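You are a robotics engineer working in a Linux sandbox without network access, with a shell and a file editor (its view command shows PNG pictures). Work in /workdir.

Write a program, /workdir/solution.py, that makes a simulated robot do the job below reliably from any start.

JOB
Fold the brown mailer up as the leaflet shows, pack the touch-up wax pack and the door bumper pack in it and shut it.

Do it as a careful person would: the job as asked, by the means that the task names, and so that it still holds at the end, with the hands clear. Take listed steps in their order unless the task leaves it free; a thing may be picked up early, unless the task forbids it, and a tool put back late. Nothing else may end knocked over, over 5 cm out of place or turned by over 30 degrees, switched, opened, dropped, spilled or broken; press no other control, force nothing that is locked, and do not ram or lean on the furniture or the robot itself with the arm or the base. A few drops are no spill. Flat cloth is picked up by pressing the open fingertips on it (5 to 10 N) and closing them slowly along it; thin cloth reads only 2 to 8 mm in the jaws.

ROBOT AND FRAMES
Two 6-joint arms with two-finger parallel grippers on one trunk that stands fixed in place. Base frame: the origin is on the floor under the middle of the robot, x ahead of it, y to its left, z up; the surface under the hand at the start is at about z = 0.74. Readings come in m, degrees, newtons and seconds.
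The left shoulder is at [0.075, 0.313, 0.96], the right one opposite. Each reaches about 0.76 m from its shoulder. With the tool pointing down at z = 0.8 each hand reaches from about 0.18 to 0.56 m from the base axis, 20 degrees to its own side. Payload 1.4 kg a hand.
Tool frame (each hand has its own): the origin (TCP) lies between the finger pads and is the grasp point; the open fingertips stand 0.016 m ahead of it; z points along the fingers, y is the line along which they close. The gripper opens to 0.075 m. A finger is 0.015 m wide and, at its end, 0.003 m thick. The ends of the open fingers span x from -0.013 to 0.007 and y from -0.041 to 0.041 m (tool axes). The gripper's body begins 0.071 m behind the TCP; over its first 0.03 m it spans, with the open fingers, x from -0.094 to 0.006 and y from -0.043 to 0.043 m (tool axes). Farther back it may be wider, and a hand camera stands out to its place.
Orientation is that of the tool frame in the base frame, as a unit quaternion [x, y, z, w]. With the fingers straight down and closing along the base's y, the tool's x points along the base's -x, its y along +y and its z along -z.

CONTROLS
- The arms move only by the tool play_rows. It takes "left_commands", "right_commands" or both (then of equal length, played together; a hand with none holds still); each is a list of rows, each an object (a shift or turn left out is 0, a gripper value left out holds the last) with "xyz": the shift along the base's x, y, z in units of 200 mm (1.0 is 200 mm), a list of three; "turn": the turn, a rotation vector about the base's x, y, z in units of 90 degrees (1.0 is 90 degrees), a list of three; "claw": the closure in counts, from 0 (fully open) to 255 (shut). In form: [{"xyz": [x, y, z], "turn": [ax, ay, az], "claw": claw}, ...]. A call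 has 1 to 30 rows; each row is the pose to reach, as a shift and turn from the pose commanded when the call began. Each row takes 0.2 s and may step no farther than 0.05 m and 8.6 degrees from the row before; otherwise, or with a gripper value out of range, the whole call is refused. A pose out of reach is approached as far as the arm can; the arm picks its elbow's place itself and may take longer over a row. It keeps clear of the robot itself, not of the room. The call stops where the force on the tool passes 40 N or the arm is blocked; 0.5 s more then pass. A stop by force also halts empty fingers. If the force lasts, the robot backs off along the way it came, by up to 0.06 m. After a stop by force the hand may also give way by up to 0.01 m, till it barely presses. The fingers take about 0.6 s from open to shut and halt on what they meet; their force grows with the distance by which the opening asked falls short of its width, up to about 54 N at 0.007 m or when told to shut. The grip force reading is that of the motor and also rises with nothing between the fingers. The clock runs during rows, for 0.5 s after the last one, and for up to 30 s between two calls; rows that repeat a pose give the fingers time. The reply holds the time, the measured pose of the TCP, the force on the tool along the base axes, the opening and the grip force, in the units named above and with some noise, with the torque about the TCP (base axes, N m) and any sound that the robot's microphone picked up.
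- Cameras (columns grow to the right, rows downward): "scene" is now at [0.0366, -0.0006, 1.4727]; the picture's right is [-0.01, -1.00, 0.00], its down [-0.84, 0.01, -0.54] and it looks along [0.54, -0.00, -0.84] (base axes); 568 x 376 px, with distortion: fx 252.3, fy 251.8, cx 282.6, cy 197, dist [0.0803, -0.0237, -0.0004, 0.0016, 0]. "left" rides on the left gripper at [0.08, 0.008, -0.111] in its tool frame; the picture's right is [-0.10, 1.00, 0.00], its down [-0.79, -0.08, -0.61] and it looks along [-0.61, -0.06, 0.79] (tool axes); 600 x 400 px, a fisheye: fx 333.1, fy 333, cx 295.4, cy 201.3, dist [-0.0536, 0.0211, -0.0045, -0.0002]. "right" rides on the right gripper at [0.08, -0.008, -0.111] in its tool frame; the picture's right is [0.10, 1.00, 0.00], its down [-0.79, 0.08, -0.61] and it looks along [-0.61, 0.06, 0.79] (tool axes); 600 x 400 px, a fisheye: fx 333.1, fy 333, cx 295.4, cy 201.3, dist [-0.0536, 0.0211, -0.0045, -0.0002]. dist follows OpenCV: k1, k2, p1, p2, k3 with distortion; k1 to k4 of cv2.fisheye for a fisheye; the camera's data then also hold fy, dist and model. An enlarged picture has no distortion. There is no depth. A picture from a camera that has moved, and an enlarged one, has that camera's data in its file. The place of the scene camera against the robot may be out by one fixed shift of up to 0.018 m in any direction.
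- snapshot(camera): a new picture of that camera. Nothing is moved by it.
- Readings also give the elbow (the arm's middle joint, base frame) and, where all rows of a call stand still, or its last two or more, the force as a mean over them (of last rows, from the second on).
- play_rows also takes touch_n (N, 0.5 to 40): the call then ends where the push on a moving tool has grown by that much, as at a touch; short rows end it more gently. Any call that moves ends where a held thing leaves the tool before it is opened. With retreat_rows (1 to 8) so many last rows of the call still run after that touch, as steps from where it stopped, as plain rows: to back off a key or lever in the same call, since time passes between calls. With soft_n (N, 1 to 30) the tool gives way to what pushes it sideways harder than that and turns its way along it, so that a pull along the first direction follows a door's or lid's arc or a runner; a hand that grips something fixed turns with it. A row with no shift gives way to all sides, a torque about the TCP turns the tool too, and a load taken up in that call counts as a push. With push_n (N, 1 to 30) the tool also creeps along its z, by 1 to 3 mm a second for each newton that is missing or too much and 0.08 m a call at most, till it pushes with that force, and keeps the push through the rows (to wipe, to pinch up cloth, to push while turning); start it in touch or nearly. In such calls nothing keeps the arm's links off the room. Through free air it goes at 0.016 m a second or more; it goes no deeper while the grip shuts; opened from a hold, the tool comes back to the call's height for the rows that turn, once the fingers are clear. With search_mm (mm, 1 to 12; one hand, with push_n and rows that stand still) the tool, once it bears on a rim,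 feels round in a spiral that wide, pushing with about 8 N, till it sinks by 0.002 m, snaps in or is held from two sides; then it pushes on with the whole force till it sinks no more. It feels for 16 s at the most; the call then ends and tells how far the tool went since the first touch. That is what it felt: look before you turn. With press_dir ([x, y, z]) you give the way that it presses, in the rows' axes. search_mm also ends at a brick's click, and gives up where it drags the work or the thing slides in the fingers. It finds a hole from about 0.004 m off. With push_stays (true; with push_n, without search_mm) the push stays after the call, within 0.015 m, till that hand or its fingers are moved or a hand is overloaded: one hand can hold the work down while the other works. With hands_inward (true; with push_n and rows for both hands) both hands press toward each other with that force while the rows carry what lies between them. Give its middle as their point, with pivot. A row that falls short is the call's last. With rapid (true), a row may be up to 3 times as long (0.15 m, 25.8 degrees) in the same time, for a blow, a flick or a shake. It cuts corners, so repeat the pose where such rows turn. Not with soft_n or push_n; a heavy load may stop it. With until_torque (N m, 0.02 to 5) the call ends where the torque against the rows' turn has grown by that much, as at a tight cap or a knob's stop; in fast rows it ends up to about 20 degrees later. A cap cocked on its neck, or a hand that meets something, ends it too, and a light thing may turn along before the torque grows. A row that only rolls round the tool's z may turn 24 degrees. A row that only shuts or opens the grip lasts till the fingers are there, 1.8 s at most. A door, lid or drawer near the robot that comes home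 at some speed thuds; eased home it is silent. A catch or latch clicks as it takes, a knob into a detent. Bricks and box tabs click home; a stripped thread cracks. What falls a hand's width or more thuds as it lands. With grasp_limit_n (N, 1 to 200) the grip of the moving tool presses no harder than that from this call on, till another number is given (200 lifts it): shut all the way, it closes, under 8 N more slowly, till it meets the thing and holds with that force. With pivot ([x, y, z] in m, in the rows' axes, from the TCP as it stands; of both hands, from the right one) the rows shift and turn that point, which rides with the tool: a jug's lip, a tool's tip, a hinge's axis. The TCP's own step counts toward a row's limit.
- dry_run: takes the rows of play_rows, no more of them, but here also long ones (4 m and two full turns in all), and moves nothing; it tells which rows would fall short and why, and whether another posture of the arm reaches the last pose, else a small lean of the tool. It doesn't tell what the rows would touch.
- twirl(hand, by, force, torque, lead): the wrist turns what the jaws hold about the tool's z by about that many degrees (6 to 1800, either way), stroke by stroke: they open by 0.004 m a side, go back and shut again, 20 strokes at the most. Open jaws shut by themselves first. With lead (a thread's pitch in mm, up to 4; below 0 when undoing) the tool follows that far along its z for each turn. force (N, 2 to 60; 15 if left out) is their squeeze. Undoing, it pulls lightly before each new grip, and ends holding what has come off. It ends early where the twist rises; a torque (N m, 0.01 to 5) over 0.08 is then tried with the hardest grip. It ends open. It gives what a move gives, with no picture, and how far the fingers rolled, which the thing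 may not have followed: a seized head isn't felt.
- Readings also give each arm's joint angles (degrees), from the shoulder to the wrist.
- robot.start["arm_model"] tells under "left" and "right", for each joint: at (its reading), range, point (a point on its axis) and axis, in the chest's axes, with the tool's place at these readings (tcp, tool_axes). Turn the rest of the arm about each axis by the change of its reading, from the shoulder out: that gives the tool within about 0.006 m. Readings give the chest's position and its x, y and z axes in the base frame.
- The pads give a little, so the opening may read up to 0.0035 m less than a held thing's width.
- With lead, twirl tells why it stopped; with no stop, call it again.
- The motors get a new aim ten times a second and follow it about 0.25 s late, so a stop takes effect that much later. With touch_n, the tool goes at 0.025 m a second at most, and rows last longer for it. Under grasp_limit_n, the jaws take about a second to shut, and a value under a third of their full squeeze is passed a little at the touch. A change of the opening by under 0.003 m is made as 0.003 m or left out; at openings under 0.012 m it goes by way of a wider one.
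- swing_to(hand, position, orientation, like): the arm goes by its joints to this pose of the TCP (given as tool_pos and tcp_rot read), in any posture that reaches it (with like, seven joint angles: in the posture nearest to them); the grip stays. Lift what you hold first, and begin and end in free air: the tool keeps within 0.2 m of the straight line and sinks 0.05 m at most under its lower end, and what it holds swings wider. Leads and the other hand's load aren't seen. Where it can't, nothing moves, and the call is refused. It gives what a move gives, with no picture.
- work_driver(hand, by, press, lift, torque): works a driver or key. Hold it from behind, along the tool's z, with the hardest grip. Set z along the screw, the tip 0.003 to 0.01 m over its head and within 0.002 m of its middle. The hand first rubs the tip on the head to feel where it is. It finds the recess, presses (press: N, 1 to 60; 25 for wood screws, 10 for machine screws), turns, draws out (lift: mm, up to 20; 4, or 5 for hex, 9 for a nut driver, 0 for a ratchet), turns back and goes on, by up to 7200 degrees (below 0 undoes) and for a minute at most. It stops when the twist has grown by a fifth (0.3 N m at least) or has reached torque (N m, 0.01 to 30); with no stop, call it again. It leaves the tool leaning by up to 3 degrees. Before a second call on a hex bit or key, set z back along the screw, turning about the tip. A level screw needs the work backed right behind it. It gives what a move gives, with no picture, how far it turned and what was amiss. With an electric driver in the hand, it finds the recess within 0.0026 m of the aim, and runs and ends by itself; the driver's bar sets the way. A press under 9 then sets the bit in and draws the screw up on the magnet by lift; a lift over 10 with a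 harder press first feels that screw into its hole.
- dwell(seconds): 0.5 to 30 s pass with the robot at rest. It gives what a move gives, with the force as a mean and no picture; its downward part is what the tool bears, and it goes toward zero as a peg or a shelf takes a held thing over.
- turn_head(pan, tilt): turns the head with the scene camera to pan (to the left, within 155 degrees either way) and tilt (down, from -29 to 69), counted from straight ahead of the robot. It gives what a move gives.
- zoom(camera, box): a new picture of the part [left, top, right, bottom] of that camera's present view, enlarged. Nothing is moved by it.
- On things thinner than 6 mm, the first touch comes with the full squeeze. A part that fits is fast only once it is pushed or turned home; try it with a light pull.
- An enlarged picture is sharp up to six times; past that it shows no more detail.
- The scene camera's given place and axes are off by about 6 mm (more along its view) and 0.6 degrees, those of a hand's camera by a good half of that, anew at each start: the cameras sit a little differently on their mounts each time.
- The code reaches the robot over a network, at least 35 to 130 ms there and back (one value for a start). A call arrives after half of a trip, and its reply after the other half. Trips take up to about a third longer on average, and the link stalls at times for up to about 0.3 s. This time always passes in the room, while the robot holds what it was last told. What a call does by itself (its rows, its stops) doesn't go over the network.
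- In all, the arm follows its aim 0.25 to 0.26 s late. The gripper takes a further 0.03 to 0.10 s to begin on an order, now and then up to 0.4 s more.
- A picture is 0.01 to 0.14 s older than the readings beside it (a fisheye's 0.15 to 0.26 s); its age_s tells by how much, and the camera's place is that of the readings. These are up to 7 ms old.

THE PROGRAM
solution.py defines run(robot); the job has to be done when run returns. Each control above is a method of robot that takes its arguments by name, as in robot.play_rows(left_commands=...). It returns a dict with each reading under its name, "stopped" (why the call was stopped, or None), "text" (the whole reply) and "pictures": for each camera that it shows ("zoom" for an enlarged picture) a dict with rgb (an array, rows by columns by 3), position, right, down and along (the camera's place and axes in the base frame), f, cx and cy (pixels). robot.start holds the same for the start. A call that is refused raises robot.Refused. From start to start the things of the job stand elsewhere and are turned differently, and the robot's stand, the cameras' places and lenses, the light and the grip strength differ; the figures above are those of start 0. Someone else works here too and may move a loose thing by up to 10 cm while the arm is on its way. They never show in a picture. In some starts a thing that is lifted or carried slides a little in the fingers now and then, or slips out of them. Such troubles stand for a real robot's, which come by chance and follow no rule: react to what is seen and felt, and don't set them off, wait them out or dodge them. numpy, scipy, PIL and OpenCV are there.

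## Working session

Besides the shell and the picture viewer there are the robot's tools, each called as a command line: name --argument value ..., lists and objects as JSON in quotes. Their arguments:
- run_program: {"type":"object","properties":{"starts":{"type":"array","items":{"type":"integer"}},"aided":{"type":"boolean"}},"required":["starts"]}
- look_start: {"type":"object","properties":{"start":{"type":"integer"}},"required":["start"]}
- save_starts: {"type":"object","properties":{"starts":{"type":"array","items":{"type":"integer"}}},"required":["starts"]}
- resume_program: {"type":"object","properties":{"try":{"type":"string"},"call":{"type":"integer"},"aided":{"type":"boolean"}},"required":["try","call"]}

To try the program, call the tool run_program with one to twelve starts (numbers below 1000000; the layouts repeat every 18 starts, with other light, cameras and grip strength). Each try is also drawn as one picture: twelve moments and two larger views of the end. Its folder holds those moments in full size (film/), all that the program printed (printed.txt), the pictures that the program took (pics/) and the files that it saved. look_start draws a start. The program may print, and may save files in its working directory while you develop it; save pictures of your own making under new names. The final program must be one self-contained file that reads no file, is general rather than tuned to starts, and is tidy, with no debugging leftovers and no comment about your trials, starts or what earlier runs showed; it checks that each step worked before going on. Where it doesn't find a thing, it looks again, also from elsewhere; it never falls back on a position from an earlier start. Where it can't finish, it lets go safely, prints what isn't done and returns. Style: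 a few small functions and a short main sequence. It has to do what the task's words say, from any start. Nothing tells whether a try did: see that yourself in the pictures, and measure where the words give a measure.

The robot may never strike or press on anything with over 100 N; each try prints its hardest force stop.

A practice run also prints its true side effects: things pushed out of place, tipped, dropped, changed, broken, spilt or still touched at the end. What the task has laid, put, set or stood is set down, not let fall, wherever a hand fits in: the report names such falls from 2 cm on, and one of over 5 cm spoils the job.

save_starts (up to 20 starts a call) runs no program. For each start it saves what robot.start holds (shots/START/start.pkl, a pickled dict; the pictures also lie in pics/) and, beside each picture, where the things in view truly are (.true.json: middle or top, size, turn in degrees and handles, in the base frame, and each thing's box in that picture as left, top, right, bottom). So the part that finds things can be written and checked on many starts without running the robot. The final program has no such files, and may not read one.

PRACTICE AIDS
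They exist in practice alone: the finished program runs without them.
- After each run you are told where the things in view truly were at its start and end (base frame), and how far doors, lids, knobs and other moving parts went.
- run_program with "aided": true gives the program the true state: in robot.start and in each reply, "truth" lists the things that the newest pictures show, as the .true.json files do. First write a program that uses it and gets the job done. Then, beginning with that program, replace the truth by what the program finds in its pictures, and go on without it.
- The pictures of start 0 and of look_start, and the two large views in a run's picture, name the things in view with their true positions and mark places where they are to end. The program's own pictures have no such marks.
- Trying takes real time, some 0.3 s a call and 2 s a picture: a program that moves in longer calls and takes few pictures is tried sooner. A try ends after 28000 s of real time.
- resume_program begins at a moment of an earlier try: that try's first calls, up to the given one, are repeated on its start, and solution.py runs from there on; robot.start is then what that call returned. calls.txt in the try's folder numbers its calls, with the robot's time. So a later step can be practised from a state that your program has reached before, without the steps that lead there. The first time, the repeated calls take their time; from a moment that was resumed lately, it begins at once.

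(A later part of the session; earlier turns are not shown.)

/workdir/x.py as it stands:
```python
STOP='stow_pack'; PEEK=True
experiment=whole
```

```bash
cd /workdir && wc -l src/*.py x.py xc.py && cat mk.sh l.sh
```

```text
  159 src/a_model.py
  153 src/b_sight.py
  188 src/c_arm.py
  255 src/d_calib.py
   66 src/dev.py
  164 src/e_steps.py
  174 src/f_fold.py
  156 src/g_pack.py
   86 src/h_shut.py
  125 src/i_main.py
    2 x.py
   36 xc.py
 1564 total
#!/bin/bash
# ./mk.sh [checkpoint file]
cd /workdir; cat src/[a-i]_*.py > core.py
{ cat core.py src/dev.py xc.py x.py; if [ -n "$1" ]; then echo "CHECKPOINT='$(base64 -w0 $1)'"; else echo "CHECKPOINT=None"; fi; } > solution.py
python3 -m py_compile solution.py
#!/bin/bash
# ./l.sh [n last runs | run numbers] ; G=regex filters
cd /workdir; if [ "${#1}" -ge 3 ]; then rs=$(for a in $@; do ls -d runs/${a}_*; done); else rs=$(ls -d runs/* | sort -t/ -k2 -n | tail -${1:-1}); fi
for r in $rs; do echo "#### $r"; grep -E "${G:-.}" $r/log.txt | sed 's/ rot [^F]*F/ F/' | sed -E "s/ lo=90\S* lt=[78]\S* li=10\S* ro=90\S* rt=[78]\S* ri=10\S*//" | cut -c1-${W:-170} | tail -${T:-200}; done
```

```bash
cd /workdir && cat src/a_model.py src/b_sight.py
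```

```text
"""Folds a flat mailer into a box, packs it and shuts it.

Lengths are in mm, angles in degrees and forces in N. The mailer's own frame has its origin on the table under
the middle of the box floor, u toward the lid, v to the left and h upward.
"""
import re
from collections import namedtuple
from contextlib import suppress

import cv2
import numpy as np
from scipy.ndimage import gaussian_filter1d, maximum_filter1d
from scipy.spatial.transform import Rotation

TABLE = 740.0
CARD = 2.8
SIDES = {"left": 1, "right": -1}
UP = np.array([0, 0, 1.0])


class Trouble(Exception):
    """A step could not be done."""


def unit(vectors):
    vectors = np.asarray(vectors, float)
    return vectors / (np.linalg.norm(vectors, axis=-1, keepdims=True) + 1e-12)


def spin(*vector):
    """The rotation matrix of a rotation vector."""
    return cv2.Rodrigues(np.radians(np.array(vector, float)))[0]


def turn_between(before, after):
    return Rotation.from_matrix(after @ before.T).as_rotvec(degrees=True)


def sin(angle):
    return np.sin(np.radians(angle))


def cos(angle):
    return np.cos(np.radians(angle))


# ---------------------------------------------------------------- the mailer's shape

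Panel = namedtuple("Panel", "parent hinge outward outline")
Marks = namedtuple("Marks", "points halves normals kinds")
EDGE, CREASE, SLOT, FLUTES, FOLD, HIDDEN = range(6)


def blank_panels():
    """The panels of the flat blank, each creased onto its parent."""
    def strip(near, far, half):
        return [(near, -half), (far, -half), (far, half), (near, half)]

    def panel(parent, hinge, outward, outline):
        return Panel(parent, np.array([*hinge, 0.0]), np.array([*outward, 0.0]), np.array(outline, float))

    tuck = [(228.6, 77.3), (263.2, 77.3), (274.2, 74.4), (282.3, 66.3), (285.2, 55.3)]
    ear = np.array([(59.7, 90.2), (59.7, 138.3), (63.7, 142.3), (101.3, 142.3), (115.8, 117.8), (117.3, 90.2)])
    wing = [(122, 82.3), (123.3, 90.8), (129, 102.6), (144.9, 119.5), (167.5, 135.7), (203.5, 135.7), (222, 82.3)]
    panels = {
        "floor": panel(None, (0, 0), (1, 0), strip(-56.6, 56.6, 93.2)),
        "front wall": panel("floor", (-56.6, 0), (-1, 0), strip(-119, -56.6, 90.2)),
        "back wall": panel("floor", (56.6, 0), (1, 0), strip(56.6, 119.3, 90.2)),
        "lid": panel("back wall", (119.3, 0), (1, 0), strip(119.3, 228.6, 82.3)),
        "tuck flap": panel("lid", (228.6, 0), (1, 0), tuck + [(u, -v) for u, v in tuck[::-1]]),
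    }
    for side, sign in SIDES.items():
        for name, parent, outline in (
                ("front ear", "front wall", ear * (-1, 1)),
                ("back ear", "back wall", ear),
                ("lid wing", "lid", wing),
                ("outer wall", "floor", [(-57.8, 93.2), (-57.8, 156.4), (57.8, 156.4), (57.8, 93.2)]),
                ("wall top", f"{side} outer wall", [(-53.8, 156.4), (-53.5, 163.2), (53.5, 163.2), (53.8, 156.4)]),
                ("inner wall", f"{side} wall top", [(-53.5, 163.2), (-50.8, 223.8), (50.8, 223.8), (53.5, 163.2)])):
            outline = np.array(outline) * (1, sign)
            panels[f"{side} {name}"] = panel(parent, (0, outline[0, 1]), (0, sign), outline)
    return panels


PANELS = blank_panels()


def crease_at(name, point):
    """The panel whose crease runs through this point of a panel's outline, if any."""
    for other, (parent, hinge, outward, outline) in PANELS.items():
        if parent and name in (other, parent) and abs((point - hinge[:2]) @ outward[:2]) < 0.1:
            ends = outline[abs((outline - hinge[:2]) @ outward[:2]) < 0.1] @ outward[[1, 0]]
            if ends.min() <= point @ outward[[1, 0]] <= ends.max():
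                return other
    return None


def blank_marks():
    """Short straight pieces of the cut edges, creases and slots, and the panel that each lies on."""
    lines = [("floor", np.array((18, 86.7)) * (u, v), np.array((41, 86.7)) * (u, v), SLOT)
             for u in (1, -1) for v in (1, -1)]
    for name, panel in PANELS.items():
        lines += [(name, a, b, EDGE) for a, b in zip(panel.outline, np.roll(panel.outline, -1, 0))]
    rows = []
    for name, a, b, kind in lines:
        length = np.linalg.norm(b - a)
        count = int(np.ceil(length / 20))
        normal = unit(b - a)[::-1] * (1, -1)
        normal *= np.sign(normal @ (a - PANELS[name].outline.mean(0)))
        for point in a + np.outer(np.arange(count) + 0.5, b - a) / count:
            crease = crease_at(name, point)
            tab = abs(point[1]) > 223 and 12 < abs(point[0]) < 38
            notch = point[0] < -118 and abs(point[1]) < 14
            if crease in (None, name) and not tab and not notch and length > 4:
                rows.append(([*PANELS].index(name), [*point, 0], [*(b - a) / count / 2, 0], [*normal, 0], CREASE if crease else kind))
    owners, *columns = map(np.array, zip(*rows))
    return owners, Marks(*columns)


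OWNERS, MARKS = blank_marks()


def panel_frames(shape):
    """Axes and origin of each panel for a shape: the mailer's x, y and yaw and the angles of its creases."""
    frames = {"floor": (spin(0, 0, shape["yaw"]), np.array([shape["x"], shape["y"], TABLE + CARD / 2]))}
    for name, (parent, hinge, outward, _) in PANELS.items():
        if parent:
            axes, origin = frames[parent]
            folded = axes @ spin(*np.array([outward[1], -outward[0], 0]) * shape[name])
            frames[name] = folded, origin + (axes - folded) @ hinge
    return frames


def hidden_points(frames, points, eye):
    """Which of the points lie behind a panel, seen from the eye."""
    hidden = np.zeros(len(points), bool)
    for name, (axes, origin) in frames.items():
        local, seer, corners = (points - origin) @ axes, (eye - origin) @ axes, PANELS[name].outline
        crossing = local + (seer - local) * local[:, 2:] / (local[:, 2:] - seer[2])
        sides, rays = np.roll(corners, -1, 0) - corners, crossing[:, None, :2] - corners
        turns = sides[:, 0] * rays[..., 1] - sides[:, 1] * rays[..., 0]
        hidden |= (local[:, 2] * np.sign(seer[2]) < -CARD) & ((turns > 0).all(1) | (turns < 0).all(1))
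    return hidden


def placed_marks(shape, eye, kinds=None):
    """The marks in the base frame, and what kind of line each one is for the eye, unless that is given."""
    frames = panel_frames(shape)
    axes, origins = (np.array(column)[OWNERS] for column in zip(*frames.values()))
    points, halves, normals = (np.einsum("nij,nj->ni", axes, column) for column in MARKS[:3])
    points, faces = points + origins, axes[:, :, 2]
    if kinds is None:
        inside = {name: (eye - origin) @ turn[:, 2] > 0 for name, (turn, origin) in frames.items()}
        folds = np.array([CREASE if shape[name] < 25 or inside[name] and inside[panel.parent] else FOLD
                          for name, panel in PANELS.items()])
        head_on = (MARKS.kinds == EDGE) & ((unit(eye - points) * normals).sum(1) > 0.65)
        kinds = np.select([hidden_points(frames, points, eye), MARKS.kinds == CREASE, head_on], [HIDDEN, folds[OWNERS], FLUTES], MARKS.kinds)
    facing = np.select([kinds == FLUTES, kinds == FOLD], [0, -1], np.sign(((eye - points) * faces).sum(1)))
    return Marks(points + (faces * facing[:, None] + 0.7 * normals * (kinds == FOLD)[:, None]) * CARD / 2, halves, normals, kinds)


# ---------------------------------------------------------------- pictures

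Camera = namedtuple("Camera", "origin axes")
WORTH = np.array([0.6, 1, 3, 1.5, 0.6, 0])


def shifted(camera, change, pivot):
    """The camera shifted by change[:3] and turned by change[3:] about the pivot."""
    turn = spin(*change[3:])
    return Camera(pivot + turn @ (camera.origin - pivot) + change[:3], turn @ camera.axes)


class View:
    """A picture with its lens and the camera's place."""

    def __init__(self, picture):
        self.picture = picture
        self.camera = Camera(np.array(picture["position"]) * 1e3,
                             np.array([picture["right"], picture["down"], picture["along"]]).T)
        self.colours = cv2.GaussianBlur(np.log(picture["rgb"].astype(np.float32) + 8), (0, 0), 0.7)
        self.masks = np.zeros_like(self.colours[..., :2])

    def project(self, points, camera=None):
        camera, lens = camera or self.camera, self.picture
        x, y, z = np.moveaxis((points - camera.origin) @ camera.axes, -1, 0)
        k = lens.get("dist", np.zeros(5))
        if lens.get("model") == "fisheye":
            radius = np.hypot(x, y) + 1e-9
            angle = np.minimum(np.arctan2(radius, z), 1.4)
            gain = angle * np.polyval([k[3], k[2], k[1], k[0], 1], angle ** 2) / radius
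            x, y = x * gain, y * gain
        else:
            x, y = x / z, y / z
            square = x * x + y * y
            gain = np.polyval([k[4], k[1], k[0], 1], square) + 2 * (k[2] * y + k[3] * x)
            x, y = x * gain + k[3] * square, y * gain + k[2] * square
        return np.stack([lens["f"] * x + lens["cx"], lens.get("fy", lens["f"]) * y + lens["cy"]], -1)

    def sample(self, pixels, image=None):
        image = self.colours if image is None else image
        grid = pixels.reshape(-1, pixels.shape[-2], 2).astype(np.float32)
        values = cv2.remap(image, grid, None, cv2.INTER_LINEAR, borderMode=cv2.BORDER_REPLICATE)
        return values.reshape(pixels.shape[:-1] + image.shape[2:])

    def shows(self, pixels, margin=3):
        return ((pixels > margin) & (pixels < np.array(self.colours.shape[1::-1]) - 1 - margin)).all(-1)

    def mask_strangers(self, card_pixels):
        """Marks what is not brown: near something dark and grey (an arm), and grey at all."""
        soft = cv2.blur(self.colours, (3, 3))
        warmth, light = soft[..., 0] - soft[..., 2], soft[..., 1]
        card_warmth, card_light = self.sample(card_pixels[None], np.dstack([warmth, light]))[0].T
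        brown = np.percentile(card_warmth, 70)
        grey = cv2.morphologyEx(np.uint8(warmth < 0.45 * brown), cv2.MORPH_OPEN, np.ones((9, 9)))
        dark = cv2.dilate(grey & (light < np.median(card_light[card_warmth >= brown])), np.ones((7, 7)))
        self.masks = np.dstack([dark, grey]).astype(np.float32)


def cross_sections(view, marks, camera, reach):
    """For each mark: its pixel, its normal there, px per mm along that, and a strip of pixels across it."""
    points, halves, normals, _ = marks
    middle, start, end, beside = view.project(np.array([points, points - halves, points + halves, points + normals]), camera)
    along = 0.42 * (end - start)
    across = unit(along)[:, ::-1] * (1, -1)
    scale = (across * (beside - middle)).sum(1)
    across *= np.where(scale < 0, -1, 1)[:, None]
    strips = (middle[:, None, None] + along[:, None, None] * np.linspace(-1, 1, 10)[:, None, None]
              + across[:, None, None] * np.arange(-reach, reach + 1)[:, None])
    return middle, across, abs(scale), strips


def card_evidence(view, marks, camera, reach):
    """How clearly each mark of the card shows at each offset across it, and how clearly it could."""
    middle, across, scale, strips = cross_sections(view, marks, camera, reach + 10)
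    samples, kinds = view.sample(strips), marks.kinds
    colours, (dark, grey) = samples.mean(1), np.moveaxis(view.sample(strips, view.masks).mean(1), -1, 0)
    slope = gaussian_filter1d(colours, 0.8, axis=1, order=1)
    strength = np.hypot(slope.mean(-1), 1.5 * (slope[..., 0] - slope[..., 2])) / 0.04 * np.roll(grey < 0.3, 4, 1)
    ripple = gaussian_filter1d(np.diff(samples[..., 0], axis=1).std(1), 1, axis=1) / 0.12
    strength[kinds == FOLD] /= 1 + 4 * ripple[kinds == FOLD] ** 2
    light, apart = colours[kinds == FLUTES].mean(-1), round(1 + view.picture["f"] / 280)
    groove = np.minimum(np.roll(light, apart, 1), np.roll(light, -apart, 1)) - light
    strength[kinds == FLUTES] = np.maximum(groove, 0) / 0.35 + 0.7 * ripple[kinds == FLUTES]
    width = np.clip(np.where(kinds == SLOT, 2.4, 1.7) * scale, 1, 5)
    for size in 1, 1.4, 2, 2.8, 4, 5.6:
        lines = np.isin(kinds, (CREASE, SLOT)) & (abs(np.log(width / size)) <= 0.18)
        valley = gaussian_filter1d(colours[lines].mean(-1), size, axis=1, order=2, truncate=5) * size ** 2
        strength[lines] = np.maximum(valley, 0) / np.where(kinds == SLOT, 0.3, 0.025)[lines, None] * (grey[lines] < 0.9)
    length = np.linalg.norm(strips[:, 0, 0] - strips[:, -1, 0], axis=1)
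    weight = np.minimum(1, length / 12) * np.clip(scale / 0.4, kinds >= FLUTES, 1) * WORTH[kinds]
    weight = weight[:, None] * view.shows(strips).all(1) * (dark < 0.05)
    return middle, across, (strength ** 2 / (1 + strength ** 2) * weight)[:, 10:-10], weight[:, reach + 10]


def finger_evidence(view, marks, camera, reach):
    """How clearly the picture brightens outward across each mark of a finger's outline."""
    middle, across, _, strips = cross_sections(view, marks, camera, reach)
    slope = gaussian_filter1d(np.exp(view.sample(strips)[..., 0]).mean(1), 0.8, axis=1, order=1).clip(0) / 10
    return middle, across, slope / np.sqrt(1 + slope ** 2), np.ones(len(slope))


def nearest_peaks(evidence, tolerance):
    """The offset and weight of each row's best peak, favouring those within the tolerance of the middle."""
    reach = evidence.shape[1] // 2
    before, here, after = evidence[:, :-2], evidence[:, 1:-1], evidence[:, 2:]
    offsets = np.arange(1 - reach, reach)
    weights = here * (here >= before) * (here > after) * np.exp(-0.5 * (offsets / tolerance) ** 2)
    exact = offsets + np.clip((after - before) / (2 * (2 * here - before - after) + 1e-6), -0.5, 0.5)
    best = np.arange(len(here)), weights.argmax(1)
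    return exact[best], weights[best]


def sensitivity(view, model, values, middle, across):
    """How far each mark moves across itself for a unit of each of the model's values."""
    moved = [model(values + step) for step in np.eye(len(values)) * 0.01]
    return np.array([((view.project(marks.points, camera) - middle) * across).sum(1) for marks, camera in moved]).T / 0.01


def search(view, model, values, spread, reach, evidence_of=card_evidence):
    """Roughly the values, within the spread, with which model(values) = (marks, camera) meets the picture."""
    middle, across, evidence, _ = evidence_of(view, *model(values), reach)
    near = view.shows(middle, -40)
    slopes = sensitivity(view, model, values, middle, across)[near]
    evidence = (evidence - cv2.blur(evidence, (31, 1)))[near]
    random = np.random.default_rng(0)
    guesses = random.normal(size=(15000, len(values))) * spread
    for blur in 6, 5, 4, 3, 2.5, 2:
        offsets = np.clip(np.rint(guesses @ slopes.T).astype(int) + reach, 0, 2 * reach)
        scores = gaussian_filter1d(evidence, blur, axis=1)[np.arange(len(evidence)), offsets].sum(1)
        scores -= 0.15 * ((guesses / spread) ** 2).sum(1)
        best = guesses[np.argsort(-scores)[:100]]
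        guesses = np.vstack([best, np.repeat(best, 30, 0) + random.normal(size=(3000, len(values))) * spread * blur / 20])
    return values + best[0]


Fit = namedtuple("Fit", "values information support")


def refine(view, model, values, spread, evidence_of=card_evidence, tolerances=(5, 4, 3, 2, 2, 2), expected=None):
    """The exact values near the given ones, and how well each mark then shows."""
    prior, start = np.diag(1 / np.asarray(spread, float) ** 2), values if expected is None else expected
    for tolerance in tolerances:
        middle, across, evidence, _ = evidence_of(view, *model(values), int(2.5 * tolerance) + 1)
        offsets, weights = nearest_peaks(evidence, tolerance)
        slopes, step = sensitivity(view, model, values, middle, across), np.zeros(len(values))
        for _ in range(4):
            trust = weights / ((tolerance / 2) ** 2 + (offsets - slopes @ step) ** 2)
            information = slopes.T @ (slopes * trust[:, None]) + prior
            step = np.linalg.solve(information, slopes.T @ (trust * offsets) - prior @ (values - start))
        values = values + step
    return Fit(values, information, weights * np.exp(-offsets ** 2 / 2))
```

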